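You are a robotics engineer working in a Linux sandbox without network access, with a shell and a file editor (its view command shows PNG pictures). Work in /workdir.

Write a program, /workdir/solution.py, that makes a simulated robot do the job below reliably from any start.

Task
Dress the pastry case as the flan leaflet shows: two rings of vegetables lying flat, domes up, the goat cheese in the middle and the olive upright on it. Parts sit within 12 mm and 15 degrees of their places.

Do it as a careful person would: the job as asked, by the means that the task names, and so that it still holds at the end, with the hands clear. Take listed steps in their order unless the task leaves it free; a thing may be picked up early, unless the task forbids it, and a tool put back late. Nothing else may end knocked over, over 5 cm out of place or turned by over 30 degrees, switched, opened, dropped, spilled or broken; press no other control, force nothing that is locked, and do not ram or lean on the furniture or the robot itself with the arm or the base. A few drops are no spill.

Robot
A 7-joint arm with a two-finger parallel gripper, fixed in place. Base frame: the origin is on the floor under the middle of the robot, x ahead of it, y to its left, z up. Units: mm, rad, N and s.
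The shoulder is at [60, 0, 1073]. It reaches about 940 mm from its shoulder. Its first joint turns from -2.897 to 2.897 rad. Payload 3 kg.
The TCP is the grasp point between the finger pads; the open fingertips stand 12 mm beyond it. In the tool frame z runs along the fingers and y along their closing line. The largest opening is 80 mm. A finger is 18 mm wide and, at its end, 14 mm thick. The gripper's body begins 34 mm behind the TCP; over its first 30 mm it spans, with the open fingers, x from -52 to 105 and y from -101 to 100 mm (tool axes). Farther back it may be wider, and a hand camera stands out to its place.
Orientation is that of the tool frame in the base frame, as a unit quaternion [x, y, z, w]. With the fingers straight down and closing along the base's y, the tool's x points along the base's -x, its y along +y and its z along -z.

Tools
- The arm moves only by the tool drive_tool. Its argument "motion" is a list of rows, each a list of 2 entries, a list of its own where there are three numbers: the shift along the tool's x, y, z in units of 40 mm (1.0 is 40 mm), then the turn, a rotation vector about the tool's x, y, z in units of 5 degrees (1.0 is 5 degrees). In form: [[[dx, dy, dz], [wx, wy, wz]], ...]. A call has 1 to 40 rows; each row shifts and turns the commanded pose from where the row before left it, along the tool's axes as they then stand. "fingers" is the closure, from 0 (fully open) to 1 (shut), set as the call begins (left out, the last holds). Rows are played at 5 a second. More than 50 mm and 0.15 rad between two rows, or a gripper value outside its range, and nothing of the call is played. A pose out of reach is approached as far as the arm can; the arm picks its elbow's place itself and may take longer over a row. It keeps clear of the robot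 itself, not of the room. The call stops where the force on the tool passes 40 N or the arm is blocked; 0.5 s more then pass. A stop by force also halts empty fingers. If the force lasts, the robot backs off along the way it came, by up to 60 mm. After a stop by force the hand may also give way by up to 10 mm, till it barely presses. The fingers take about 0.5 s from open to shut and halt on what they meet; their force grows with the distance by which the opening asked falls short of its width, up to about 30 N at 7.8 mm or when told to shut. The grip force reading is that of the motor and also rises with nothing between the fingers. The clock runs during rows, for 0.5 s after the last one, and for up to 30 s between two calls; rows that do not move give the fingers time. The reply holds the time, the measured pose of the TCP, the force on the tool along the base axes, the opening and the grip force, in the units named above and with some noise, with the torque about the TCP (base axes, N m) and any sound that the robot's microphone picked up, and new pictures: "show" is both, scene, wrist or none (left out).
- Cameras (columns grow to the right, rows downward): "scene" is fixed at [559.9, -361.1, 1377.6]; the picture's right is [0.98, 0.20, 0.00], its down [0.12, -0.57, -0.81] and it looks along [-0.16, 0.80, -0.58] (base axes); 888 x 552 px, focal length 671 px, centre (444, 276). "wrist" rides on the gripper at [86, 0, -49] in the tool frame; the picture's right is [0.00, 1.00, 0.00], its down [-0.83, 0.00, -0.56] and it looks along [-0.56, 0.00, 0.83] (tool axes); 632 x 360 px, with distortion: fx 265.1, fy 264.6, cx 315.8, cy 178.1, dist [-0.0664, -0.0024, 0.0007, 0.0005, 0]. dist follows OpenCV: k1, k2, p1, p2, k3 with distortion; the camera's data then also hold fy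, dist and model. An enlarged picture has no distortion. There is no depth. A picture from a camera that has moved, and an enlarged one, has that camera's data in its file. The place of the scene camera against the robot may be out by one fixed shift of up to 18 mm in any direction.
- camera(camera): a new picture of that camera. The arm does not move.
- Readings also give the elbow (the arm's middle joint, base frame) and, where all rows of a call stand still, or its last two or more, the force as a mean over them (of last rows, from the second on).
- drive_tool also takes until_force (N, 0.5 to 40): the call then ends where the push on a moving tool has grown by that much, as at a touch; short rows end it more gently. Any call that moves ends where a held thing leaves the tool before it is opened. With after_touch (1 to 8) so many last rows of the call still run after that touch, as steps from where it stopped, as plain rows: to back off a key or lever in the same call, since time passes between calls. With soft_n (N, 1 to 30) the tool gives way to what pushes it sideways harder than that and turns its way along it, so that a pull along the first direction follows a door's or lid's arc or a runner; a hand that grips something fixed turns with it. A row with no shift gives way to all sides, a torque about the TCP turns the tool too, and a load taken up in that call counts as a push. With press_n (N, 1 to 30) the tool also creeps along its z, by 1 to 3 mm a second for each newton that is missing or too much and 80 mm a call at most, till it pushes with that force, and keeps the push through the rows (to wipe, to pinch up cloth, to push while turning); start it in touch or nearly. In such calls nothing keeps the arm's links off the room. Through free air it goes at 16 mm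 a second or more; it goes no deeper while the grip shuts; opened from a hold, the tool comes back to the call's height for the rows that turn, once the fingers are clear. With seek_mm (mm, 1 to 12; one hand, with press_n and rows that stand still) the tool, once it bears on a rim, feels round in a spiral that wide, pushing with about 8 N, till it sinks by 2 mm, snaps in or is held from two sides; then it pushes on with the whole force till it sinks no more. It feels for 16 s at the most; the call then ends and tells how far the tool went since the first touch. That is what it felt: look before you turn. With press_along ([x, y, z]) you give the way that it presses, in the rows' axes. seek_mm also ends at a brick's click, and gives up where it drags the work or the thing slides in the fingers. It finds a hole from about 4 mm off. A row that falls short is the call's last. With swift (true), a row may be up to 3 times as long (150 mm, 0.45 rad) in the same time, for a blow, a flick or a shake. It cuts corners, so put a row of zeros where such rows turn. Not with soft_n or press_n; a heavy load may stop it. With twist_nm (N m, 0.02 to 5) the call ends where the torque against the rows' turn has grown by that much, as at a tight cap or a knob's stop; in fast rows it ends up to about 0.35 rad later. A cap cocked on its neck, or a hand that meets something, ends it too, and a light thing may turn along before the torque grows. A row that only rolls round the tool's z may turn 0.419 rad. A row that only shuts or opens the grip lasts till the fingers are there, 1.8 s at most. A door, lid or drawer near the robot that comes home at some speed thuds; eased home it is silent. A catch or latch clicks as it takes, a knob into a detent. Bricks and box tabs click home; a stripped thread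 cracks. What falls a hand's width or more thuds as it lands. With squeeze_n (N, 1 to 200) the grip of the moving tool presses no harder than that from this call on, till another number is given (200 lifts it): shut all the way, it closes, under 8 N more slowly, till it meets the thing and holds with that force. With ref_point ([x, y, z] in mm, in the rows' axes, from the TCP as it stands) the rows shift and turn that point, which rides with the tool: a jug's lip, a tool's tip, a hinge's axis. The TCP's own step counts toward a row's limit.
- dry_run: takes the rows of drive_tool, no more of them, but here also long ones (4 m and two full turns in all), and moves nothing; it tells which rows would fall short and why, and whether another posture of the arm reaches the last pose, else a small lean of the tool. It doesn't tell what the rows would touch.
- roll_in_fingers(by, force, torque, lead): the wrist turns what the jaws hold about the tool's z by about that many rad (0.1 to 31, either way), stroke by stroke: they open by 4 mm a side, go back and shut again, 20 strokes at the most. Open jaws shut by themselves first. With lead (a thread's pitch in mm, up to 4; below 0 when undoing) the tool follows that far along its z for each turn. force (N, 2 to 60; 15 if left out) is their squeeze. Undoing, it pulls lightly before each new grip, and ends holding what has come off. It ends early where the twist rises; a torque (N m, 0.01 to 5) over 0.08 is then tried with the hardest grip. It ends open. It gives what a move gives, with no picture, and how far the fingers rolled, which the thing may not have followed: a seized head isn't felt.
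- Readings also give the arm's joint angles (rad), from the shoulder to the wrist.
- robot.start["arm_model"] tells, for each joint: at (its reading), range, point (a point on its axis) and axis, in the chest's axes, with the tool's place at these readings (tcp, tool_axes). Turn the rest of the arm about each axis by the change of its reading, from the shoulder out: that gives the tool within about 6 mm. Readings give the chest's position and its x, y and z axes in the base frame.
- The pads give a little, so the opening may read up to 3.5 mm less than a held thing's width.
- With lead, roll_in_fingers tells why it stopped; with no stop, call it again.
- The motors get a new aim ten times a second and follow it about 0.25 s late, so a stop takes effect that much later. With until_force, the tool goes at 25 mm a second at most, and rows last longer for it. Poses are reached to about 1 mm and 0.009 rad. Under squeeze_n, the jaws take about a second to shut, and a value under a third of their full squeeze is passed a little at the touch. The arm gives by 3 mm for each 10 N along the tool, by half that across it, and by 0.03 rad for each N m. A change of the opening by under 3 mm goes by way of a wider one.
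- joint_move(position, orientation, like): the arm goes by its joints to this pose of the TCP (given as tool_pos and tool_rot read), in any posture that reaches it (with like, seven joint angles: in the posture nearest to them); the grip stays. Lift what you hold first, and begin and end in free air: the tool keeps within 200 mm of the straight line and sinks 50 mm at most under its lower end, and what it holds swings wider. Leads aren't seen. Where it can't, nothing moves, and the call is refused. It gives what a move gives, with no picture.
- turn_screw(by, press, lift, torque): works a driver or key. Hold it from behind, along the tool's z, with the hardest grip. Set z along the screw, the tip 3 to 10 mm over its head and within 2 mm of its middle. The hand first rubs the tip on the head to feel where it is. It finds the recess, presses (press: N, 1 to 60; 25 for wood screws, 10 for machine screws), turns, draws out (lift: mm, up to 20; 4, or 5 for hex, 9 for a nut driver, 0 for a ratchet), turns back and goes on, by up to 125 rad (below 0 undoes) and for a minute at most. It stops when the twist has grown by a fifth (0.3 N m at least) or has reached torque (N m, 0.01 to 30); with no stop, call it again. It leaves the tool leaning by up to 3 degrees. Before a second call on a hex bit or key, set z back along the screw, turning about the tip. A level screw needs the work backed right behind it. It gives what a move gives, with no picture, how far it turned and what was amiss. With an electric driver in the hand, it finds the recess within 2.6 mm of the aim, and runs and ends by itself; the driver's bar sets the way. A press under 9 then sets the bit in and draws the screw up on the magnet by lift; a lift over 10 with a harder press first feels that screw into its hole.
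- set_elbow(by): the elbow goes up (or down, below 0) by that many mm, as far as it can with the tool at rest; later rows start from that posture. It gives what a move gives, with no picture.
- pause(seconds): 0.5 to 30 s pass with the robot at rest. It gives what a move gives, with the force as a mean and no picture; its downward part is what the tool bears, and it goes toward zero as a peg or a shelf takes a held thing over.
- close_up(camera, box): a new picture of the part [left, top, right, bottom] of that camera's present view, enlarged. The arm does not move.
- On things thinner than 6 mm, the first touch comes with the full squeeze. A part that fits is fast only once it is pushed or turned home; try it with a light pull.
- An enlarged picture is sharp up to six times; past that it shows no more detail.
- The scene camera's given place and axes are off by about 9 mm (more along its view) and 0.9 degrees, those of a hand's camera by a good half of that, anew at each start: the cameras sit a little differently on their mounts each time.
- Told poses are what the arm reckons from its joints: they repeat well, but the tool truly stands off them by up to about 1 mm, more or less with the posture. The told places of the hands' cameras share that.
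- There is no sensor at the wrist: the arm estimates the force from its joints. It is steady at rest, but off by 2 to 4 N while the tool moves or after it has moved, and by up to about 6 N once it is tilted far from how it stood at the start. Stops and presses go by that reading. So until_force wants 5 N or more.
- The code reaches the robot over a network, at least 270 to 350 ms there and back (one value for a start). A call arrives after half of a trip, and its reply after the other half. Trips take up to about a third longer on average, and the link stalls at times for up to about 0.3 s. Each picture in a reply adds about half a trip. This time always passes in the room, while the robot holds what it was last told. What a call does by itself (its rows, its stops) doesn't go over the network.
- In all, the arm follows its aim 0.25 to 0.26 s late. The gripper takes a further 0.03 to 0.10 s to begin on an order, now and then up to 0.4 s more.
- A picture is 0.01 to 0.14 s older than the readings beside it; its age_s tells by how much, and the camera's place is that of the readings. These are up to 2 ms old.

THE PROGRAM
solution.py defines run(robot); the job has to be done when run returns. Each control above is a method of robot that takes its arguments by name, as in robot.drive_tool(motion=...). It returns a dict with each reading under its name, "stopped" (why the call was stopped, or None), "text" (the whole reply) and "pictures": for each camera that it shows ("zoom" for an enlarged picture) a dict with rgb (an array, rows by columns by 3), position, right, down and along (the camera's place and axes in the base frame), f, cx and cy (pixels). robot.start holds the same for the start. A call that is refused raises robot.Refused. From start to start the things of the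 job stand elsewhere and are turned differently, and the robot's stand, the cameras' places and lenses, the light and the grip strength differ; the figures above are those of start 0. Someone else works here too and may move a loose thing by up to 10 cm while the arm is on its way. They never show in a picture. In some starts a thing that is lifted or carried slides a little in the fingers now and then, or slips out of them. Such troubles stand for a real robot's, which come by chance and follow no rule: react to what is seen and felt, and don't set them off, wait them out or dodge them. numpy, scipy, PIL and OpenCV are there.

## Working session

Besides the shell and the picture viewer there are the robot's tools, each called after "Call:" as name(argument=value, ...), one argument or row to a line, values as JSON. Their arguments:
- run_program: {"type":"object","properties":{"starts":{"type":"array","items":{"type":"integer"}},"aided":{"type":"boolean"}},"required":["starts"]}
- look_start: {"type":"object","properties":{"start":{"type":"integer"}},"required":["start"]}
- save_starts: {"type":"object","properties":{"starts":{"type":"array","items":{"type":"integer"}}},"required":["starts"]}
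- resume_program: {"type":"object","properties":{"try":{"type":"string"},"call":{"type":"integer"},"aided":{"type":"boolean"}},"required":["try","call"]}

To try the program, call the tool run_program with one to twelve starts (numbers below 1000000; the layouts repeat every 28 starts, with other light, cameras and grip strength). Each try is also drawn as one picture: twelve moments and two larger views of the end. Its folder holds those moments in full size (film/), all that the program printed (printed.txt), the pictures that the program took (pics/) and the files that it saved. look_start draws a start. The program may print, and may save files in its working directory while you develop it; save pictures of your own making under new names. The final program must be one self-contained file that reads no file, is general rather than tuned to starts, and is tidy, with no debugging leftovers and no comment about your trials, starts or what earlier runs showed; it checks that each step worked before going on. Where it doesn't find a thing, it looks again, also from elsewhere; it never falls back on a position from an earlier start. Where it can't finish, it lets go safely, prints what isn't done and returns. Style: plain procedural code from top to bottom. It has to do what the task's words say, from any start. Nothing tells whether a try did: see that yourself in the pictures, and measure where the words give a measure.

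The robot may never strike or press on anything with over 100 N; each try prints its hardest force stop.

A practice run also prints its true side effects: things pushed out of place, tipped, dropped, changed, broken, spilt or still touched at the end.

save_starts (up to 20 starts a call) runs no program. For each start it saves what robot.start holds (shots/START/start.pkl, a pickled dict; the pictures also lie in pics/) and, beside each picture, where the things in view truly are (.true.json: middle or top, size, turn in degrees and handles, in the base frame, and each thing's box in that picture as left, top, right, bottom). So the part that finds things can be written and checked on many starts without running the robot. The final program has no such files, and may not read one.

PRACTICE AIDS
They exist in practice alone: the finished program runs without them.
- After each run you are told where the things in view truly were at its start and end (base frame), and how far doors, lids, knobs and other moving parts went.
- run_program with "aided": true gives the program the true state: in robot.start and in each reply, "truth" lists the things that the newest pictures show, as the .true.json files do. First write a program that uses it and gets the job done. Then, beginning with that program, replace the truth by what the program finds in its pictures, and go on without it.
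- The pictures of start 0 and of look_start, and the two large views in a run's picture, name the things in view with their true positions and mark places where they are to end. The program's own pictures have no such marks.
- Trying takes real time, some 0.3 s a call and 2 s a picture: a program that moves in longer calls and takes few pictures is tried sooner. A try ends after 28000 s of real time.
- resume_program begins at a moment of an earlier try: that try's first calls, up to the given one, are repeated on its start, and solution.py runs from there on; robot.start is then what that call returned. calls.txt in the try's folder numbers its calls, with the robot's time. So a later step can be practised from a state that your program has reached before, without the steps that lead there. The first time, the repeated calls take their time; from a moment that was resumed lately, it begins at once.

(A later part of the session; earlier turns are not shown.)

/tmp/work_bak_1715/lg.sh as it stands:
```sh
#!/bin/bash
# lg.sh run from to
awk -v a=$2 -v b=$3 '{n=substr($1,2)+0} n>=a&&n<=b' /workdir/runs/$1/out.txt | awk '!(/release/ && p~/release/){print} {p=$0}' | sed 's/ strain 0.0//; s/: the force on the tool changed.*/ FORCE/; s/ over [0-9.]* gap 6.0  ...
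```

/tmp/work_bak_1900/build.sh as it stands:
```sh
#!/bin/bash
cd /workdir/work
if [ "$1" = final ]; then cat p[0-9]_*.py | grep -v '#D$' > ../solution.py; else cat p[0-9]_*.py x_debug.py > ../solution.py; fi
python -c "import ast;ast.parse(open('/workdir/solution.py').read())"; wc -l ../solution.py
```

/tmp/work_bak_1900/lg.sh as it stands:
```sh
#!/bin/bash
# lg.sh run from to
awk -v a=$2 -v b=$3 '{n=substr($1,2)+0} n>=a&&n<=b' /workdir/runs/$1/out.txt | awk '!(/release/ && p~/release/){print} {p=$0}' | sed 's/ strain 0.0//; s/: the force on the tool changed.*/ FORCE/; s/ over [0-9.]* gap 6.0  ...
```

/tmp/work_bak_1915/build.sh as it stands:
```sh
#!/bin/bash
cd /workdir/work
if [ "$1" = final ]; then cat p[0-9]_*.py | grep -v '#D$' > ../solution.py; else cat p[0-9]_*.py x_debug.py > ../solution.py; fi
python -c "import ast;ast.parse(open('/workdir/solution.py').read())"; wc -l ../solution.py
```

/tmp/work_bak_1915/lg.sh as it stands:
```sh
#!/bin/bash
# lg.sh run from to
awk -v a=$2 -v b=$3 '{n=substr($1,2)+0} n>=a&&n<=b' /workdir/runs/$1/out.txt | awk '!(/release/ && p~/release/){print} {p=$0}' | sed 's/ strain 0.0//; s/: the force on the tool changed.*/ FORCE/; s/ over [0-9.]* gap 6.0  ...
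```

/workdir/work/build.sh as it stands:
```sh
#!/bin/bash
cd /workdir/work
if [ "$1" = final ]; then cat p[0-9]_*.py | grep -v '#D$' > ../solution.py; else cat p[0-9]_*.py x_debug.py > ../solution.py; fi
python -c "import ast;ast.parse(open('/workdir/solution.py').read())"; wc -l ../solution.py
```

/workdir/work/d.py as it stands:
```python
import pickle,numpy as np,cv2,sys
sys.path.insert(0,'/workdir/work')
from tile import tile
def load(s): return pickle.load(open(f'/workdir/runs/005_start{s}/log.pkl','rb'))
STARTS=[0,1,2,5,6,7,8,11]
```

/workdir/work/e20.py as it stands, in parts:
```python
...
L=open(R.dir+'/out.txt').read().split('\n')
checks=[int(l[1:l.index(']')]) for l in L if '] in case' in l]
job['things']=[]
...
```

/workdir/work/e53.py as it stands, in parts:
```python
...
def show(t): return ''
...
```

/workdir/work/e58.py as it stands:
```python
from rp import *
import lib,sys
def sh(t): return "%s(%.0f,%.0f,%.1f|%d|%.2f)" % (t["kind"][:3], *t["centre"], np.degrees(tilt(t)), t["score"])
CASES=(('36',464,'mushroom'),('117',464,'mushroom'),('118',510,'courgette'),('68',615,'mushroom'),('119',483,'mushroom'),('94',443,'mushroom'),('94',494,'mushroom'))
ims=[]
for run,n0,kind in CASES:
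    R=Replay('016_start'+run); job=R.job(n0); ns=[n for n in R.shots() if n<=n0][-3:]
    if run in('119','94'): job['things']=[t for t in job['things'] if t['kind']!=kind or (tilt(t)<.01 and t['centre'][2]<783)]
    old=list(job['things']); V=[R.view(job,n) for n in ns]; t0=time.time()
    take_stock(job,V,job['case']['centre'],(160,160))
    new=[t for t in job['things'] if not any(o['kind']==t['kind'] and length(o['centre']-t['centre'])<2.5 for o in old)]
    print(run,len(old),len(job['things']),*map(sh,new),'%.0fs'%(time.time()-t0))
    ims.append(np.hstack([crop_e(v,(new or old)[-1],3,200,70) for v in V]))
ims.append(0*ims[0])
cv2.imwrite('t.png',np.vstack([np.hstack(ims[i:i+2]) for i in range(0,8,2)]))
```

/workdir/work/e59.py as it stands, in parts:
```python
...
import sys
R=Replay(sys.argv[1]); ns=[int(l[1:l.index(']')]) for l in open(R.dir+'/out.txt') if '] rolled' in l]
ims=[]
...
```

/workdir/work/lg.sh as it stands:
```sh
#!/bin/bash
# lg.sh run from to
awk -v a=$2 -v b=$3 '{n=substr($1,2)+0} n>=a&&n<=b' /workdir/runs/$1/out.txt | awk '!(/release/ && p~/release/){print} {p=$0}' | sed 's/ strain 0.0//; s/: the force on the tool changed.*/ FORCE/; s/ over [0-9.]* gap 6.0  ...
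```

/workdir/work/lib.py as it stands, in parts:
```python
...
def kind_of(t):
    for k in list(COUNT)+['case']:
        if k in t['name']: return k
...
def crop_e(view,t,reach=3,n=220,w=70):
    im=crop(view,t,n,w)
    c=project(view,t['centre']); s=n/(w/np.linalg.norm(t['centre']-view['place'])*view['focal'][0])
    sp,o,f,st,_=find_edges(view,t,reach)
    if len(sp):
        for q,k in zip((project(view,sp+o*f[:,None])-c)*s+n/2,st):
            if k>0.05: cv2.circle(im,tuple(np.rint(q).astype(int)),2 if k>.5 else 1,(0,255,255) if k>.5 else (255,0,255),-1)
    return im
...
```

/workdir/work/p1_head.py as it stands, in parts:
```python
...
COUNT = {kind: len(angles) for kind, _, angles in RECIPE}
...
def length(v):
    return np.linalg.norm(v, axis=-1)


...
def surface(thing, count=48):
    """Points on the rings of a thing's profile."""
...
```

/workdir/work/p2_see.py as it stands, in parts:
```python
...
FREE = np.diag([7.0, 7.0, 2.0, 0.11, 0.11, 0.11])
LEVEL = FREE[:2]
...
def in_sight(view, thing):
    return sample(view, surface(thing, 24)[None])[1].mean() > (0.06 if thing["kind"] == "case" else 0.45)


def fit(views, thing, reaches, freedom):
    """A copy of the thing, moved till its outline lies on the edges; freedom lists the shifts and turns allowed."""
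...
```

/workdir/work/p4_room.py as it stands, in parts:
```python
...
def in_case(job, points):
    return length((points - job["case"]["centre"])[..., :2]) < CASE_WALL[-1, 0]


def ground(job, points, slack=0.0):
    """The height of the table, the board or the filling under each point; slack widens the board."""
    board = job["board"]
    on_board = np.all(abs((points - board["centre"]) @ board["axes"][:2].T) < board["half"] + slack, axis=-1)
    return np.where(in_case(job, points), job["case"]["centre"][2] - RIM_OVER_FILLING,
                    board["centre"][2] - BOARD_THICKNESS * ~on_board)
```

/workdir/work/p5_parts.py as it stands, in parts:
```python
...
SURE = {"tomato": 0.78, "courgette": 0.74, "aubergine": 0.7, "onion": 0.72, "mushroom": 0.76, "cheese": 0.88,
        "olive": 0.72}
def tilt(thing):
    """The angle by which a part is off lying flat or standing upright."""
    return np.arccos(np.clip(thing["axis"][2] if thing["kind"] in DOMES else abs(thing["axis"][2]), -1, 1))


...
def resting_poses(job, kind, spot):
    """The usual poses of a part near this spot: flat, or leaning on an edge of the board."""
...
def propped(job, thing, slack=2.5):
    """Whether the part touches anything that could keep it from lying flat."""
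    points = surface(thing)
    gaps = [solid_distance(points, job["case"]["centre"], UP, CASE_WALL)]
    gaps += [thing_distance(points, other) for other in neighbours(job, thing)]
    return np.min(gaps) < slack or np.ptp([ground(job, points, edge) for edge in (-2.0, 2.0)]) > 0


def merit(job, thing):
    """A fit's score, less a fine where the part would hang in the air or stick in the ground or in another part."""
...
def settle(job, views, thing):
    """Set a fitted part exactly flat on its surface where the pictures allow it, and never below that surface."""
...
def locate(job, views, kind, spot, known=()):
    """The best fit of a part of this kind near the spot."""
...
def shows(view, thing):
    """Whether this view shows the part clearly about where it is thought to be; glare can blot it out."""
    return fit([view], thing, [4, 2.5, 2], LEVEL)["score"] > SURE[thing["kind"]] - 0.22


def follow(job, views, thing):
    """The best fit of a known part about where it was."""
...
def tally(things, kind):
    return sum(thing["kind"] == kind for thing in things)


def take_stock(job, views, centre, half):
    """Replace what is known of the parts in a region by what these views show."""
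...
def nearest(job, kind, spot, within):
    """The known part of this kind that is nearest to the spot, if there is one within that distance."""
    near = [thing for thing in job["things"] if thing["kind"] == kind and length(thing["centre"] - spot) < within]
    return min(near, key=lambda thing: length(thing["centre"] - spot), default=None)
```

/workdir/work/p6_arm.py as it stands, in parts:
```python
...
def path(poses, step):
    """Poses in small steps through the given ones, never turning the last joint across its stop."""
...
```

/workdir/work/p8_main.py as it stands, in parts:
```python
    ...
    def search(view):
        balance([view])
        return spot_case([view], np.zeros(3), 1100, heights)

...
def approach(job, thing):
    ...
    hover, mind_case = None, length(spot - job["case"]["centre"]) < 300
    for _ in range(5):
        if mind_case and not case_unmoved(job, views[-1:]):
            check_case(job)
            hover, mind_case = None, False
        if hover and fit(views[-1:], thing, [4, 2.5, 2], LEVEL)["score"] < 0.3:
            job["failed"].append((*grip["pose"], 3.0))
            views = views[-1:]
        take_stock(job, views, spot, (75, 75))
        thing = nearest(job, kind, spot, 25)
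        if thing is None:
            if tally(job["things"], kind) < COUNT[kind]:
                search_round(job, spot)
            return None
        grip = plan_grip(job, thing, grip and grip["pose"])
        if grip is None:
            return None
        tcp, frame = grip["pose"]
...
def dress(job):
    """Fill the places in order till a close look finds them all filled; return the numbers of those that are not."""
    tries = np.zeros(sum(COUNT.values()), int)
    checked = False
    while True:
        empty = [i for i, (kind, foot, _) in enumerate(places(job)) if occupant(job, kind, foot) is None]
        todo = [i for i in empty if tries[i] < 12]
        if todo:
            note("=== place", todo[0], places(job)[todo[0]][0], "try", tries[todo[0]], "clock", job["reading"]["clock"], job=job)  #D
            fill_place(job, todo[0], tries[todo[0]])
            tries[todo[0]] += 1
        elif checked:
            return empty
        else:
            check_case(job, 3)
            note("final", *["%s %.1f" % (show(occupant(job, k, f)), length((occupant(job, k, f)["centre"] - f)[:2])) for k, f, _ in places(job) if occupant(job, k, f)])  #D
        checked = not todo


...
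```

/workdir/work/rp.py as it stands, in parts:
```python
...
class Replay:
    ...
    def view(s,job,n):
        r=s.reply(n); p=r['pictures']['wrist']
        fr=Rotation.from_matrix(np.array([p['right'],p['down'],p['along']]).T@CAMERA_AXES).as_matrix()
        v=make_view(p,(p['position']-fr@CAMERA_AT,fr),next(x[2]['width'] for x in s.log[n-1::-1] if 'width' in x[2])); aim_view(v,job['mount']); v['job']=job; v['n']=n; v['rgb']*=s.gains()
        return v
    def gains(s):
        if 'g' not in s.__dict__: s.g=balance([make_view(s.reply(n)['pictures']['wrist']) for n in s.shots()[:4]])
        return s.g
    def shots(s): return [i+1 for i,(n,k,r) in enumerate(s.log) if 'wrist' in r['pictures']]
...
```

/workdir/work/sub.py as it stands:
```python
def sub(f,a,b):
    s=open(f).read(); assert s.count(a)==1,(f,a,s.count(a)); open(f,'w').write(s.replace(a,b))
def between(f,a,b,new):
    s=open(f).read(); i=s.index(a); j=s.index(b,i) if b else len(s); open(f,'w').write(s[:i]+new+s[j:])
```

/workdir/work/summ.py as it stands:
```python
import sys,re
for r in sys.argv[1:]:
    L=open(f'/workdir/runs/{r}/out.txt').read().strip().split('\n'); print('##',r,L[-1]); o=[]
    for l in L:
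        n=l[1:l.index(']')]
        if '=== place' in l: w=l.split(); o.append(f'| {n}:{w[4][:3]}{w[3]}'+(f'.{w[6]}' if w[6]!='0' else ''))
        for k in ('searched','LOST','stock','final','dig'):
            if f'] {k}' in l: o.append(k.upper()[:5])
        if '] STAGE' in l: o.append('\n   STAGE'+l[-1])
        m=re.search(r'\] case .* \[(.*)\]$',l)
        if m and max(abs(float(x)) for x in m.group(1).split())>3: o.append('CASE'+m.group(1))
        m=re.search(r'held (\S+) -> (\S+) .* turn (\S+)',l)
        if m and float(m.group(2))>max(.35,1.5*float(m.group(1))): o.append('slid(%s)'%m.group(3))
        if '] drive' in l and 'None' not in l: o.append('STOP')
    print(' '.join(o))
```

```bash
cd /workdir/work && sed -n 1,60p lib.py; ls ../runs | tr '\n' ' '; ls ../shots/0 ../shots/0/pics
```

```text
import glob
for f in sorted(glob.glob('/workdir/work/p[0-9]_*.py')): exec(compile(open(f).read(),f,'exec'))
from d import *
CAMAX=np.array([[0,1,0],[-0.8269,0,-0.5625],[-0.5625,0,0.8269]])
def tool_of(pic,pos):
    Rc=np.array([pic['right'],pic['down'],pic['along']]); return np.array(pos,float),Rotation.from_matrix(Rc.T@CAMAX).as_matrix()
def kind_of(t):
    for k in list(COUNT)+['case']:
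        if k in t['name']: return k
def draw(view,things,scale=1,box=None):
    im=cv2.resize(view['rgb'][...,::-1]*(0.6+0.4*view['free'][...,None]),None,fx=scale,fy=scale,interpolation=cv2.INTER_CUBIC).clip(0,255).astype('u1').copy()
    for t in things:
        if not in_sight(view,t): continue
        p=(project(view,outline(view,t)[0])+.5)*scale-.5
        for q in p: cv2.circle(im,tuple(np.rint(q).astype(int)),0 if scale<2 else 1,(255,255,0),-1)
        q=(project(view,np.array([t['centre'],t['centre']+t['axis']*20]))+.5)*scale-.5
        cv2.line(im,tuple(np.rint(q[0]).astype(int)),tuple(np.rint(q[1]).astype(int)),(255,0,0),1)
    return im
def crop(view,t,n=220,w=70):
    c=project(view,t['centre']); s=n/(w/np.linalg.norm(t['centre']-view['place'])*view['focal'][0])
    M=np.array([[s,0,n/2-s*c[0]],[0,s,n/2-s*c[1]]])
    im=cv2.warpAffine(view['rgb'][...,::-1]*(0.6+0.4*view['free'][...,None]),M,(n,n),flags=cv2.INTER_CUBIC).clip(0,255).astype('u1').copy()
    p=project(view,outline(view,t)[0])*s+M[:,2]
    for q in p: cv2.circle(im,tuple(np.rint(q).astype(int)),1,(255,255,0),-1)
    cv2.putText(im,'%s %.2f %d z%.0f'%(t['kind'][:3],t['score'],np.degrees(angle_between(t['axis'],UP)),t['centre'][2]),(2,12),0,0.45,(255,255,255),1)
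    return im
def crop_e(view,t,reach=3,n=220,w=70):
    im=crop(view,t,n,w)
    c=project(view,t['centre']); s=n/(w/np.linalg.norm(t['centre']-view['place'])*view['focal'][0])
    sp,o,f,st,_=find_edges(view,t,reach)
    if len(sp):
        for q,k in zip((project(view,sp+o*f[:,None])-c)*s+n/2,st):
            if k>0.05: cv2.circle(im,tuple(np.rint(q).astype(int)),2 if k>.5 else 1,(0,255,255) if k>.5 else (255,0,255),-1)
    return im
np.set_printoptions(precision=2,suppress=True,linewidth=170)
DBG=[]
def stage1(s,run='009'):
    D=pickle.load(open(f'/workdir/runs/{run}_start{s}/log.pkl','rb')); job=D['job']; vs=[]; T={}
    import os
    if os.path.exists(f'mount{s}.pkl'): g=pickle.load(open(f'mount{s}.pkl','rb'))[1]; job['mount']=g[:6]; job['fill']=g[6]
    for tag,p,w,tr in D['log']:
        if tag=='find': continue
        fr=Rotation.from_matrix(np.array([p['right'],p['down'],p['along']]).T@CAMERA_AXES).as_matrix()
        v=make_view(p,(p['position']-fr@CAMERA_AT,fr),w); aim_view(v,job['mount']); v['tag']=tag; vs.append(v)
        for t in tr or []: T[tuple(t['centre'])]=t
    g=balance(vs[:4])
    for v in vs[4:]: v['rgb']*=g
    if 'fill' in job: map_table(job,vs,np.append(job['case']['centre'][:2],job['fill']))
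    for v in vs: v['job']=job
    return job,vs,list(T.values())
S1=[0,3,4,6,8,9,10,12,13]
def note(*x,job=None):
    if VERBOSE: print(*x)
VERBOSE=False
def show(t): return "%s(%.0f,%.0f,%.1f|%d|%.2f)" % (t["kind"][:3], *t["centre"], np.degrees(tilt(t)), t["score"])
def show_pose(p, f):
    l, y, t = lean_and_yaw(p, f)
    return "yaw %.0f lean %.0f strain %.1f" % (np.degrees(y), np.degrees(length(l)), strain(p, f))
002_start1 003_start0 004_start7 005_start0 005_start1 005_start11 005_start2 005_start5 005_start6 005_start7 005_start8 006_start1 007_start1 007_start11 007_start7 008_start6 009_start0 009_start10 009_start12 009_start13 009_start3 009_start4 009_start6 009_start8 009_start9 010_start6 011_start1 011_start6 011_start8 012_start0 012_start1 012_start2 012_start3 012_start4 012_start5 012_start7 012_start9 015_start36 015_start37 015_start39 015_start40 015_start41 015_start63 015_start68 015_start84 015_start88 015_start90 015_start91 015_start94 016_start112 016_start113 016_start114 016_start115 016_start116 016_start117 016_start118 016_start119 016_start36 016_start39 016_start68 016_start94 017_start114 018_start114 019_start114 ../shots/0:
pics
start.pkl

../shots/0/pics:
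000_scene.json
000_scene.png
000_scene.true.json
000_wrist.json
000_wrist.png
000_wrist.true.json
```

```bash
cd /workdir/work && cat > e63.py <<'E'
# replay of every approach and every case check in the logged runs
from rp import *
import sys,re,json
def truth(layout):
    T={}
    for s in os.listdir('/workdir/shots'):
        if int(s)%28==layout:
            for f in glob.glob(f'/workdir/shots/{s}/pics/*.true.json'):
                d=json.load(open(f))
                for t in (d if isinstance(d,list) else d['things']): T[tuple(t['centre'])]=t
    return [t for t in T.values() if kind_of(t) not in (None,'case')]
runs=sorted(os.path.basename(d) for p in sys.argv[2:] for d in glob.glob('/workdir/runs/'+p))[int(sys.argv[1])::2]
for run in runs:
    R=Replay(run); T=truth(int(run.split('start')[1])%28); L=open(R.dir+'/out.txt').read().split('STAGE')[0].strip().split('\n')
    N=[int(l[1:l.index(']')]) for l in L]; shots=R.shots(); t0=time.process_time(); cnt=0; errs=[]
    P=[i for i,l in enumerate(L) if '=== place' in l]+[len(L)-1]
    for i,j in zip(P,P[1:]):
        job=R.job(N[i]); R.g=job.get('gains',None) if 'gains' in job else R.gains()
        m=re.search(r'grip (\w+)\(([-\d]+),([-\d]+),([\d.]+)',L[i+1]); shut=[N[k] for k in range(i,j) if '] shut' in L[k]]
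        if not m or not shut: continue
        kind=L[i].split()[4]; spot=np.array([float(x) for x in m.groups()[1:]])
        if kind[:3]!=m.group(1): continue
        V=[R.view(job,n) for n in shots if N[i]<n<shut[0]]
        if len(V)>4: continue
        first=2 if kind in('cheese','olive') else 1
        for k in range(first,len(V)+1):
            take_stock(job,V[:k],spot,(75,75)); t=nearest(job,kind,spot,25)
            if t is None: break
        tr=[x for x in T if kind_of(x)==kind and length(np.array(x['centre'])-spot)<12]
        cnt+=1
        if t is None: print(' ',run,N[i],kind,'LOST at view',k)
        elif tr and L[i].split()[6]=='0':
            e=length(t['centre']-tr[0]['centre']); errs.append(e)
            if e>4 or abs(np.degrees(tilt(t))-tr[0]['tilt'])>10: print(' ',run,N[i],show(t),'true',tr[0]['centre'],tr[0]['tilt'])
        if len(job['things'])!=20: print(' ',run,N[i],'count',len(job['things']),{k:tally(job['things'],k) for k in COUNT if tally(job['things'],k)!=COUNT[k]})
        # the check after setting down
        down=[N[k] for k in range(i,j) if '] down' in L[k]]; inc=[N[k] for k in range(i,j) if '] in case' in L[k]]
        if len(down)==1 and inc and t is not None and j!=len(L)-1:
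            after=R.job(N[j]); V=[R.view(after,n) for n in shots if down[0]<n<=inc[-1]]; old=list(after['things'])
            take_stock(after,V,after['case']['centre'],(135,135))
            odd=[x for x in after['things'] if in_case(after,x['centre']) and (tilt(x)>.01 or not nearest({'things':old},x['kind'],x['centre'],3))]
            if odd or len(after['things'])!=len(old): print(' ',run,N[j],'case',len(old),len(after['things']),*map(show,odd))
    print(run,cnt,'err mean %.1f max %.1f'%(np.mean(errs),np.max(errs)),'%.0fs'%(time.process_time()-t0),flush=True)
E
(OMP_NUM_THREADS=1 python e63.py 0 '015*' '016*' > /tmp/e0.txt 2>&1 & OMP_NUM_THREADS=1 python e63.py 1 '015*' '016*' > /tmp/e1.txt 2>&1; wait; cat /tmp/e0.txt /tmp/e1.txt | cut -c1-200)
```

```text
Still running in the background as job /tmp/bash_jobs.1000/26d5d31a0646 (pid 7966).
```

```bash
cat /tmp/e0.txt /tmp/e1.txt | cut -c1-200
```

```text
015_start36 19 err mean 1.7 max 3.0 33s
015_start39 20 err mean 0.7 max 1.7 25s
015_start41 21 err mean 0.8 max 1.2 25s
  015_start68 39 count 19 {'aubergine': 3}
  015_start68 57 count 19 {'aubergine': 3}
  015_start68 75 count 19 {'aubergine': 3}
  015_start68 93 count 19 {'aubergine': 3}
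  015_start68 111 count 19 {'aubergine': 3}
  015_start68 129 count 19 {'aubergine': 3}
  015_start68 147 count 19 {'aubergine': 3}
  015_start68 165 count 19 {'aubergine': 3}
  015_start68 183 count 19 {'aubergine': 3}
  015_start68 201 count 19 {'aubergine': 3}
  015_start68 219 count 19 {'aubergine': 3}
  015_start68 356 count 19 {'mushroom': 2}
  015_start68 376 count 19 {'mushroom': 2}
015_start68 20 err mean 1.2 max 2.2 43s
015_start88 21 err mean 1.3 max 1.7 31s
015_start91 20 err mean 1.2 max 1.6 35s
016_start112 21 err mean 2.0 max 2.7 58s
016_start114 20 err mean 1.1 max 2.1 53s
016_start116 21 err mean 0.7 max 1.3 58s
  016_start118 294 oni(817,399,759.1|0|0.91) true [816.0, 398.0, 765.0] 26
016_start118 22 err mean 1.8 max 6.1 88s
016_start36 21 err mean 1.9 max 3.0 54s
  016_start68 210 count 21 {'mushroom': 4}
  016_start68 270 count 21 {'onion': 4}
016_start68 24 err mean 1.5 max 1.9 65s
015_start37 21 err mean 1.8 max 2.4 33s
  015_start40 39 count 19 {'aubergine': 3}
  015_start40 57 count 19 {'aubergine': 3}
  015_start40 75 count 19 {'aubergine': 3}
  015_start40 93 count 19 {'aubergine': 3}
  015_start40 111 count 19 {'aubergine': 3}
  015_start40 129 count 19 {'aubergine': 3}
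  015_start40 147 count 19 {'aubergine': 3}
  015_start40 165 count 19 {'aubergine': 3}
  015_start40 183 count 19 {'aubergine': 3}
  015_start40 201 count 19 {'aubergine': 3}
  015_start40 219 count 19 {'aubergine': 3}
015_start40 20 err mean 1.6 max 2.3 35s
015_start63 21 err mean 1.4 max 2.0 34s
015_start84 22 err mean 1.6 max 2.0 37s
015_start90 23 err mean 1.8 max 2.3 47s
015_start94 20 err mean 2.9 max 3.6 34s
  016_start113 48 tom(547,599,760.3|0|0.79) true [550.0, 601.0, 766.0] 19
016_start113 20 err mean 1.6 max 6.7 48s
016_start115 20 err mean 1.3 max 2.0 56s
  016_start117 48 tom(492,590,761.1|0|0.79) true [494.0, 589.0, 766.0] 18
016_start117 21 err mean 2.0 max 5.4 56s
016_start119 20 err mean 1.9 max 2.7 46s
016_start39 20 err mean 0.8 max 1.3 43s
016_start94 20 err mean 2.3 max 2.8 46s
```

```bash
cd /workdir/work && ./lg.sh 016_start113 48 62 | grep -v case; ./lg.sh 016_start117 48 62| grep -v case; ./lg.sh 016_start118 294 308| grep -v case; cat > e64.py <<'E'
from rp import *
ims=[]
for run,n0,kind,c in (('113',48,'tomato',(550,601,766)),('117',48,'tomato',(494,589,766)),('118',294,'onion',(816,398,765))):
    R=Replay('016_start'+run); job=R.job(n0); R.g=job['gains']; V=[R.view(job,n) for n in R.shots() if n0<n<=n0+4]
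    t=nearest(job,kind,np.array(c),20); print(run,show(t),len(V))
    for p in resting_poses(job,kind,t['centre'])+[t]:
        a=fit(V,p,[8,7,6,4,3],LEVEL); b=fit(V,a,[6,4,3,2.5,2,2],FREE); s=surface(b)
        print('   ',show(a),show(b),'merit %.2f'%merit(job,b),'sunk %.1f'%np.max(ground(job,s,-4)-s[:,2]),propped(job,b),'->',show(settle(job,V,b)))
    ims.append(np.hstack([crop_e(v,b,3,220,80) for v in V]))
cv2.imwrite('t.png',np.hstack(ims))
E
rm -f t.png; python e64.py
```

```text
[48] === place 0 tomato try 0 clock 116.1
[48] grip tom(550,599,766.2|18|0.86) cost -0.3 yaw 214 lean 6
[50] grip tom(547,599,760.3|0|0.79) cost -4.8 yaw 218 lean 0 strain 0.4
[52] grip tom(547,599,760.3|0|0.79) cost -5.2 yaw 218 lean 0 strain 0.4
[56] shut 38.0 4.8 [-0.6, 1.0, 0.2]
[58] held 0.41 -> 0.65 [-1.4  0.   4.3] [-0.7 -0.  -1.4] turn -17
[58] release cost -11.7 gap 5.0 room 3.0 miss 0.0 lift 0.2 flat 17 slant 0 yaw 140 lean 17
[60] held 0.62 -> 0.50 [-2.1 -0.   2.9] [ 0.6 -0.   0.3] turn -19
[61] down [ 0.4 -0.5 -0.4] [-0.6, 0.4, 0.1] 38.0
[48] === place 0 tomato try 0 clock 116.7
[48] grip tom(495,589,766.8|16|0.88) cost -3.0 yaw 37 lean 8
[50] grip tom(492,590,761.1|0|0.82) cost -6.0 yaw 53 lean 0
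[52] grip tom(492,590,761.1|0|0.82) cost -6.3 yaw 53 lean 0
[56] shut 37.1 4.5 [1.3, 1.5, -1.1]
[58] held 0.03 -> 0.69 [ 0.1 -0.   4.1] [-1.8  0.  -3. ] turn 22
[58] release cost -9.8 gap 5.0 room 3.0 miss 0.0 lift 0.0 flat -23 slant 9 yaw 125 lean 14
[60] held 0.58 -> 0.66 [-1.7  0.   1.1] [-0.   0.  -0.2] turn 30
[61] down [ 0.6 -0.3  0.1] [2.7, -0.7, -1.1] 37.1
[294] === place 12 onion try 0 clock 626.5
[294] grip oni(815,397,765.6|24|0.79) cost 5.1 yaw 208 lean 27 strain 0.6
[294] grip oni(815,397,765.6|24|0.79) cost 9.2 yaw 202 lean 29 strain 0.6
[296] grip oni(816,397,765.7|28|0.93) cost 3.8 yaw 217 lean 22 strain 0.9
[296] grip oni(816,397,765.7|28|0.93) cost 7.5 yaw 211 lean 24 strain 0.8
[298] grip oni(816,397,765.8|28|0.91) cost 3.6 yaw 216 lean 21 strain 0.9
[298] grip oni(816,397,765.8|28|0.91) cost 7.5 yaw 210 lean 24 strain 0.8
[302] shut 33.2 4.4 [1.0, 1.1, 0.5]
[304] held 0.60 -> 0.64 [-1.9 -0.  10.6] [-0.2 -0.   0.1] turn -28
[304] release cost -11.5 gap 4.6 room 3.0 miss 0.0 lift 0.0 flat 48 slant 0 yaw 190 lean 48 strain 0.2
[306] held 0.58 -> 0.75 [-1.9 -0.  10.6] [1.  0.1 0.5] turn 3
[307] down [-0.5  0.1 -0.1] [1.1, -0.1, 0.2] 33.2
113 tom(550,599,766.2|18|0.86) 2
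    tom(547,598,760.3|0|0.53) tom(549,599,764.3|7|0.78) merit 0.78 sunk -1.4 True -> tom(549,599,764.3|7|0.78)
    tom(553,601,768.3|26|0.56) tom(551,600,765.4|18|0.80) merit 0.80 sunk 0.9 True -> tom(551,600,766.3|18|0.80)
    tom(551,600,766.2|18|0.79) tom(551,599,765.3|14|0.78) merit 0.78 sunk -0.3 True -> tom(551,599,765.3|14|0.78)
117 tom(495,589,766.8|16|0.88) 2
    tom(493,590,761.1|0|0.47) tom(494,589,767.2|13|0.80) merit 0.80 sunk -1.9 True -> tom(494,589,767.2|13|0.80)
    tom(495,588,769.1|26|0.62) tom(494,588,768.2|15|0.82) merit 0.82 sunk -2.1 True -> tom(494,588,768.2|15|0.82)
    tom(495,589,766.8|16|0.79) tom(494,589,767.9|14|0.79) merit 0.79 sunk -2.1 True -> tom(494,589,767.9|14|0.79)
118 oni(815,397,765.6|24|0.79) 2
    oni(817,399,759.1|0|0.60) oni(817,398,763.7|15|0.80) merit 0.80 sunk -0.5 True -> oni(817,398,763.7|15|0.80)
    oni(816,397,767.1|26|0.77) oni(816,397,765.4|28|0.91) merit 0.91 sunk 0.4 True -> oni(816,397,765.7|28|0.91)
    oni(816,397,765.6|24|0.79) oni(816,397,765.3|28|0.90) merit 0.90 sunk 0.5 True -> oni(816,397,765.7|28|0.90)
```

View /workdir/work/t.png

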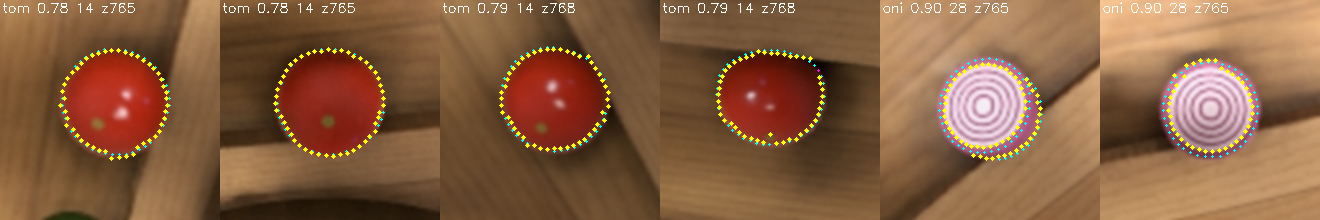

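```bash
cd /workdir/work && python - <<'E'
from sub import *
between('p5_parts.py','def follow','def candidates','''def follow(job, views, thing):
    """The best fit of a known part about where it was."""
    kind, clear = thing["kind"], [view for view in views if shows(view, thing)]
    if 0 < len(clear) < sum(in_sight(view, thing) for view in views):
        # Views that disagree are taken as spoilt by glare, unless another pose suits them all.
        level, free = (fit(views, thing, [6, 4, 3, 2], freedom)["score"] for freedom in (LEVEL, FREE))
        if free < max(level + 0.12, SURE[kind] - 0.05):
            views = clear
    found = fit(views, thing, [4, 3, 2], LEVEL)
    if tilt(thing) < 0.01 and found["score"] > SURE[kind]:
        return found
    return locate(job, views, kind, thing["centre"], [thing])


''')
E
./build.sh; (OMP_NUM_THREADS=1 python e63.py 0 '016*' > /tmp/e0.txt 2>&1 & OMP_NUM_THREADS=1 python e63.py 1 '016*' > /tmp/e1.txt 2>&1; wait; cat /tmp/e0.txt /tmp/e1.txt | cut -c1-200); python e58.py
```

```text
1579 ../solution.py
016_start112 21 err mean 2.0 max 2.7 76s
016_start114 20 err mean 1.1 max 2.1 49s
016_start116 21 err mean 0.7 max 1.3 43s
  016_start118 294 oni(817,399,759.1|0|0.91) true [816.0, 398.0, 765.0] 26
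016_start118 22 err mean 1.8 max 6.1 81s
016_start36 21 err mean 1.9 max 3.0 42s
  016_start68 210 count 21 {'mushroom': 4}
  016_start68 270 count 21 {'onion': 4}
016_start68 24 err mean 1.5 max 1.9 47s
  016_start113 48 tom(549,599,764.4|7|0.77) true [550.0, 601.0, 766.0] 19
016_start113 20 err mean 1.3 max 2.6 62s
016_start115 20 err mean 1.3 max 2.0 48s
016_start117 21 err mean 1.8 max 2.2 49s
016_start119 20 err mean 1.9 max 2.7 37s
016_start39 20 err mean 0.8 max 1.3 38s
016_start94 20 err mean 2.3 max 2.8 45s
36 19 20 mus(234,570,791.5|47|0.82) 3s
117 19 20 mus(367,458,789.8|43|0.72) 5s
118 19 20 cou(492,384,791.4|51|0.82) 2s
68 19 20 mus(370,383,797.4|0|0.73) 9s
119 18 19 mus(315,406,784.0|178|0.70) 5s
94 19 20 mus(423,458,789.0|36|0.64) 5s
94 19 20 mus(403,413,778.1|179|0.91) 6s
```

```bash
cd /workdir/work && cat > e65.py <<'E'
from rp import *
for run,n0,kind,c in (('113',48,'tomato',(550,601,766)),('118',294,'onion',(816,398,765))):
    R=Replay('016_start'+run); job=R.job(n0); R.g=job['gains']; V=[R.view(job,n) for n in R.shots() if n0<n<=n0+4]
    c=np.array(c); t=nearest(job,kind,c,20); print(show(follow(job,V[:1],t)))
    take_stock(job,V[:1],c,(75,75)); t=nearest(job,kind,c,20); print(show(t),[fit([v],t,[4,2.5,2],LEVEL)['score'] for v in V])
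    print([show(fit(V,t,r,f)) for r in ([6,4,3,2],[8,6,4,3,2]) for f in (LEVEL,FREE)], show(follow(job,V,t)), show(locate(job,V,kind,t['centre'],[t])))
E
python e65.py
```

```text
tom(547,599,760.3|0|0.79)
tom(547,599,760.3|0|0.79) [np.float64(0.7933231632833101), np.float64(0.48287858430269887)]
['tom(547,599,760.3|0|0.58)', 'tom(549,599,764.6|7|0.76)', 'tom(547,599,760.3|0|0.58)', 'tom(549,599,764.7|8|0.77)'] tom(549,599,764.4|7|0.77) tom(549,599,764.4|7|0.77)
oni(817,399,759.1|0|0.91)
oni(817,399,759.1|0|0.91) [np.float64(0.9049116427865768), np.float64(0.4699177897876107)]
['oni(817,399,759.1|0|0.68)', 'oni(817,398,763.7|14|0.79)', 'oni(817,399,759.1|0|0.68)', 'oni(816,397,764.1|21|0.80)'] oni(817,399,759.1|0|0.91) oni(816,397,765.8|28|0.90)
```

```bash
cd /workdir/work && python - <<'E'
from sub import *
sub('p5_parts.py','max(level + 0.12, SURE','max(level + 0.08, SURE')
sub('p8_main.py','''        take_stock(job, views, spot, (75, 75))
        thing = nearest''','''        if hover or len(views) > 1:
            take_stock(job, views, spot, (75, 75))
        thing = nearest''')
sub('e63.py','''first=2 if kind in('cheese','olive') else 1''','''first=min(2,len(V))''')
E
./build.sh; (OMP_NUM_THREADS=1 python e63.py 0 '016*' > /tmp/e0.txt 2>&1 & OMP_NUM_THREADS=1 python e63.py 1 '016*' > /tmp/e1.txt 2>&1; wait; cat /tmp/e0.txt /tmp/e1.txt | cut -c1-200); python summ.py 016_start68 016_start118 016_start94 016_start117
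```

```text
1580 ../solution.py
016_start112 21 err mean 2.0 max 2.7 48s
016_start114 20 err mean 1.1 max 2.1 38s
016_start116 21 err mean 0.7 max 1.3 40s
016_start118 22 err mean 1.4 max 1.9 58s
016_start36 21 err mean 1.9 max 2.8 31s
  016_start68 210 count 21 {'mushroom': 4}
016_start68 24 err mean 1.5 max 1.9 43s
016_start113 20 err mean 1.2 max 2.2 32s
016_start115 20 err mean 1.3 max 2.0 30s
016_start117 21 err mean 1.8 max 2.2 38s
016_start119 20 err mean 1.9 max 2.7 35s
016_start39 20 err mean 0.8 max 1.3 27s
016_start94 20 err mean 2.3 max 2.8 28s
## 016_start68 [730] cpu 307.559661209
STOCK STOP STOCK | 48:tom0 | 66:tom1 | 84:tom2 | 102:tom3 slid(-18) | 120:cou4 | 138:cou5 | 156:cou6 | 174:cou7 | 192:aub8 slid(0) | 210:aub9 | 234:aub10 | 252:aub11 | 270:oni12 STOP LOST SEARC | 289:oni12.1 STOP LOST SEARC | 308:oni12.2 | 328:oni13 | 346:oni14 | 350:oni14.1 | 370:mus15 slid(-2) | 390:mus16 | 410:mus17 | 430:che18 | 452:oli19 STOP LOST SEARC | 477:oli19.1 STOCK | 498:oli19.2 slid(0) STOP LOST SEARC | 521:oli19.3 STOCK | 542:oli19.4 FINAL 
   STAGE3 SEARC | 592:mus16 STOP LOST SEARC | 615:mus16.1 STOCK | 636:mus16.2 STOCK | 657:oni14 STOCK | 678:mus16.3 STOCK | 701:mus16.4 FINAL
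## 016_start118 [581] cpu 265.722002349
STOCK STOP STOCK | 48:tom0 | 66:tom1 | 84:tom2 | 102:tom3 | 120:cou4 | 140:cou5 | 160:cou6 | 178:cou7 | 198:aub8 slid(-20) STOP | 218:aub8.1 | 238:aub9 | 256:aub10 | 274:aub11 | 294:oni12 | 314:oni13 slid(-2) | 334:oni14 slid(-2) | 354:mus15 | 374:mus16 | 394:mus17 | 414:che18 | 436:oli19 | 460:oli19.1 FINAL 
   STAGE3 SEARC | 510:cou4 STOCK | 531:cou4.1 STOCK | 554:cou4.2 FINAL
## 016_start94 [782] cpu 368.91257076
STOCK STOCK | 41:tom0 | 59:tom1 | 77:tom2 | 95:tom3 STOP | 113:cou4 | 131:cou5 | 149:cou6 | 167:cou7 | 185:aub8 slid(-0) | 203:aub9 | 221:aub10 | 239:aub11 slid(-0) | 257:oni12 | 275:oni13 | 293:oni14 | 313:mus15 | 331:mus16 | 351:mus17 | 369:che18 | 389:oli19 FINAL 
   STAGE3 SEARC | 443:mus17 slid(-18) STOP slid(-5) STOP | 468:mus17.1 | 494:mus17.2 slid(10) STOP | 514:mus17.3 STOCK | 537:mus17.4 | 555:mus17.5 | 579:mus17.6 STOP | 599:mus17.7 STOCK | 620:mus17.8 | 644:mus17.9 slid(9) STOP | 664:mus17.10 | 688:mus17.11 STOCK | 709:che18 | 729:che18.1 | 751:oli19 FINAL
## 016_start117 [731] cpu 295.761908511
STOCK STOP STOCK | 48:tom0 slid(22) | 66:tom1 | 84:tom2 | 102:tom3 | 120:cou4 | 138:cou5 | 156:cou6 | 174:cou7 | 192:aub8 slid(0) | 210:aub8.1 | 228:aub9 | 246:aub10 | 264:aub11 slid(-0) | 282:oni12 | 300:oni13 slid(-1) | 318:oni14 slid(-2) | 338:mus15 | 358:mus16 | 376:mus17 | 396:che18 | 416:oli19 FINAL 
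   STAGE3 SEARC | 464:mus15 STOCK | 485:mus15.1 STOCK | 508:mus15.2 STOCK | 529:mus15.3 STOCK | 550:mus15.4 STOCK | 573:mus15.5 STOCK | 594:mus15.6 STOCK | 615:mus15.7 STOCK | 636:mus15.8 STOCK | 657:mus15.9 STOCK | 678:mus15.10 STOCK | 701:mus15.11 STOCK FINAL
```

```bash
cd /workdir/work && ./lg.sh 016_start118 198 232 | grep -v "] case"; ./lg.sh 016_start118 436 478| grep -v "] case"; echo; ./lg.sh 016_start117 192 222| grep -v "] case"; echo;  ./lg.sh 016_start94 95 113| grep -v "] case"; ./lg.sh 016_start68 210 230| grep -v "] case";  ./lg.sh 016_start68 346 362| grep -v "] case"
```

```text
[198] in case 2 | 20
[198] === place 8 aubergine try 0 clock 425.2
[198] grip aub(668,551,765.0|18|0.83) cost 1.7 yaw 219 lean 14 strain 0.5
[200] grip aub(668,551,765.1|18|0.99) cost -0.3 yaw 217 lean 14 strain 0.5
[202] grip aub(668,551,765.3|19|0.98) cost -0.3 yaw 209 lean 20 strain 0.1
[206] shut 38.8 3.9 [-0.3, 1.8, -1.0]
[208] held 0.74 -> 0.78 [-1.2 -0.  11.3] [ 0.2  0.1 -0.5] turn -2
[208] release cost -6.3 gap 2.9 room 3.0 miss 6.0 lift 0.0 flat 40 slant 3 yaw 145 lean 37
[210] held 0.46 -> 0.70 [-1.2 -0.  11.3] [-0.3  0.  -1.1] turn -20
[210] release cost -1.2 gap 0.7 room 3.0 miss 4.5 lift 0.0 flat 61 slant 9 yaw 140 lean 52
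[212] held 0.55 -> 0.82 [-1.5  0.  10.2] [1.  0.1 0.6] turn 21
[213] drive 11 [0.6 0.1 1.8] stopped in row 11 FORCE
[213] down [0.6 0.1 1.8] [0.9, 1.7, 0.7] 38.5
[218] in case 1 | 20
[218] === place 8 aubergine try 1 clock 466.8
[218] grip aub(737,496,759.1|0|0.85) cost -0.5 yaw 202 lean 24 strain 0.3
[218] grip aub(737,496,759.1|0|0.85) cost -0.5 yaw 202 lean 24 strain 0.3
[222] grip aub(737,496,759.1|0|0.62) cost -1.9 yaw 202 lean 24 strain 0.3
[224] grip aub(737,496,759.1|0|0.82) cost -2.1 yaw 202 lean 24 strain 0.3
[228] shut 38.5 4.5 [0.9, 1.8, 0.0]
[230] held 0.73 -> 0.69 [-0.7 -0.  11.8] [ 0.1  0.  -0.4] turn -1
[230] release cost -5.9 gap 2.2 room 3.0 miss 6.0 lift 0.0 flat 24 slant 0 yaw 145 lean 24
[232] held 0.61 -> 0.60 [-0.7 -0.  11.8] [-0.1  0.  -0.4] turn -3
[436] in case 2 | 20
[436] === place 19 olive try 0 clock 917.8
[436] grip oli(482,221,759.2|88|0.80) cost 22.3 yaw 32 lean 0
[436] grip oli(482,221,759.2|88|0.80) cost 20.4 over 5.3 gap 1.3 open 6.0 yaw 32 lean 29
[440] grip oli(482,220,759.4|88|0.81) cost 21.9 yaw 34 lean 0
[440] grip oli(482,220,759.4|88|0.81) cost 23.7 over 2.8 gap -0.2 open 6.0 yaw 34 lean 31
[442] grip oli(482,221,759.2|88|0.81) cost 20.2 yaw 34 lean 0
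[442] grip oli(482,221,759.2|88|0.81) cost 19.2 over 5.3 gap 1.5 open 6.0 yaw 34 lean 28
[444] grip oli(482,221,759.3|87|0.81) cost 19.5 over 3.6 gap 0.6 open 3.5 yaw 34 lean 27
[444] grip oli(482,221,759.3|87|0.81) cost 15.1 over 5.4 gap 2.4 open 6.0 yaw 34 lean 27
[448] shut 16.1 4.6 [1.6, 0.7, 0.5]
[450] held 0.55 -> 0.74 [-3.7  0.   9.3] [-0.2  0.  -0.7] turn 0
[450] release cost 22.5 gap 2.0 room 3.0 miss 0.0 lift 19.0 flat -60 slant 9 yaw -5 lean 51
[452] held 0.20 -> 0.23 [-3.7  0.   9.3] [-0.3  0.  -0.7] turn 0
[453] down [-0.7 -0.1 -0.8] [0.8, 1.3, 0.2] 16.1
[460] in case 2 | 20
[460] === place 19 olive try 1 clock 972.2
[460] grip oli(599,202,772.6|0|0.00) cost -4.8 yaw 60 lean 0
[460] grip oli(599,202,772.6|0|0.00) cost -4.8 yaw 60 lean 0
[464] grip oli(596,199,772.6|0|0.87) cost -5.8 yaw 75 lean 0
[466] grip oli(596,200,772.6|0|0.84) cost -6.3 yaw 75 lean 0
[470] shut 16.1 5.1 [1.1, 0.7, 0.2]
[472] held 0.47 -> 0.47 [0.2 0.  7.6] [ 0.  -0.   0.1] turn -0
[472] release cost -12.3 gap 5.0 room 3.0 miss 0.0 lift 0.0 flat -0 slant 0 yaw 75 lean 0
[474] held 0.76 -> 0.74 [0.2 0.  7.6] [ 0.1  0.  -0.1] turn 0
[475] down [ 0.2 -0.4 -0.4] [1.3, 1.7, -0.6] 16.1

[192] in case 1 | 20
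[192] === place 8 aubergine try 0 clock 419.0
[192] grip aub(562,518,765.4|17|0.88) cost -3.0 yaw 46 lean 10
[194] grip aub(563,519,765.6|18|0.94) cost -4.3 yaw 42 lean 11
[196] grip aub(563,519,765.5|18|0.88) cost -4.6 yaw 43 lean 11 strain 0.1
[200] shut 38.1 4.6 [0.8, -0.7, -1.3]
[202] held 0.51 -> 0.78 [ 1.  -0.  12.3] [0.9 0.  0.1] turn 0
[202] release cost -5.2 gap 2.0 room 3.0 miss 6.0 lift 0.0 flat -8 slant 0 yaw 150 lean 8
[204] held 0.62 -> 0.62 [ 1.9  0.  12.4] [0.5 0.  0.2] turn 1
[205] down [-0.4  0.4  0.1] [1.1, 0.4, -0.1] 38.1
[210] in case 1 | 20
[210] === place 8 aubergine try 1 clock 459.1
[210] grip aub(640,388,771.1|0|0.91) cost -4.8 yaw 45 lean 0
[210] grip aub(640,388,771.1|0|0.91) cost -4.8 yaw 45 lean 0
[212] grip aub(640,388,771.1|0|0.94) cost -6.0 yaw 60 lean 0
[214] grip aub(640,388,771.1|0|0.93) cost -6.3 yaw 60 lean 0
[218] shut 37.8 5.6 [0.3, 0.5, -1.1]
[220] held 0.52 -> 0.62 [ 0.5  0.  11.7] [0.7 0.  0.1] turn 0
[220] release cost -4.9 gap 1.6 room 3.0 miss 5.7 lift 0.0 flat 0 slant 0 yaw 55 lean 0
[222] held 0.48 -> 0.49 [ 0.5  0.  11.7] [0.7 0.  0.1] turn -0

[95] in case 1 | 20
[95] === place 3 tomato try 0 clock 229.9
[95] grip tom(192,490,770.6|0|0.89) cost -4.8 yaw 128 lean 0
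[97] grip tom(192,490,770.6|0|0.90) cost -6.0 yaw 112 lean 0
[99] grip tom(192,490,770.6|0|0.90) cost -6.3 yaw 112 lean 0
[102] drive 8 [ 0.7  0.1 -0.1] stopped in row 8 FORCE
[103] shut 38.3 3.0 [0.8, -0.4, 0.1]
[105] held 0.51 -> 0.64 [-0.2  0.   4.4] [-0.5  0.  -0.7] turn -5
[105] release cost -12.1 gap 5.0 room 3.0 miss 0.0 lift 0.0 flat 0 slant 0 yaw 60 lean 0
[107] held 0.46 -> 0.53 [-0.2  0.   4.4] [0.2 0.  1.1] turn 7
[108] down [-0.2  0.2 -0.3] [0.9, -0.2, 0.6] 38.1
[113] in case 1 | 20
[113] === place 4 courgette try 0 clock 270.1
[113] grip cou(412,734,762.6|21|0.84) cost 1.7 yaw 226 lean 19
[210] in case 1 | 20
[210] === place 9 aubergine try 0 clock 445.0
[210] grip aub(368,198,766.0|22|0.85) cost -3.3 yaw 40 lean 14 strain 0.1
[212] grip aub(368,199,765.9|23|0.94) cost -4.3 yaw 50 lean 16 strain 0.2
[214] grip aub(368,199,766.5|25|0.83) cost -4.1 yaw 51 lean 9
[218] shut 38.5 3.7 [1.1, -1.4, 0.2]
[220] held 0.52 -> 0.69 [-0.9 -0.  12.2] [-0.4  0.  -0.4] turn 1
[220] release cost -5.8 gap 2.9 room 3.0 miss 6.0 lift 0.0 flat 16 slant 0 yaw -30 lean 16 strain 0.7
[222] held 0.52 -> 0.63 [-0.9 -0.  12.2] [-0.4  0.  -0.2] turn 0
[223] down [0.3 0.6 0.1] [0.5, -1.3, 0.7] 38.5
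[346] in case 1 | oni(317,465,779.9|0|0.51) 20
[346] === place 14 onion try 0 clock 744.6
[346] grip oni(548,135,770.9|0|0.91) cost -4.8 yaw -8 lean 0
[348] grip oni(548,135,770.9|0|0.94) cost -6.0 yaw 7 lean 0
[350] === place 14 onion try 1 clock 754.9
[350] grip oni(605,172,770.9|0|0.87) cost -4.8 yaw 7 lean 0
[350] grip oni(605,172,770.9|0|0.87) cost -4.8 yaw 7 lean 0
[352] grip oni(606,172,770.9|0|0.93) cost -6.0 yaw 22 lean 0
[354] grip oni(606,173,770.9|0|0.88) cost -6.3 yaw 22 lean 0
[358] shut 33.7 5.8 [-0.9, -1.6, 1.1]
[360] held 0.64 -> 0.72 [-0.2 -0.  12.1] [ 0.3 -0.  -0.9] turn -2
[360] release cost -11.0 gap 5.0 room 3.0 miss 2.8 lift 0.0 flat 0 slant 0 yaw 80 lean 0
[362] held 0.64 -> 0.72 [-0.2 -0.  12.1] [ 0.3 -0.  -1. ] turn -2
```

```bash
cd /workdir/work && cp -r /workdir/work /tmp/work_bak_2020 && ./build.sh && cat x_stage2.py >> ../solution.py && df -h /workdir | tail -1
```

```text
1580 ../solution.py
/dev/vda        252G  4.9G   77G   6% /
```

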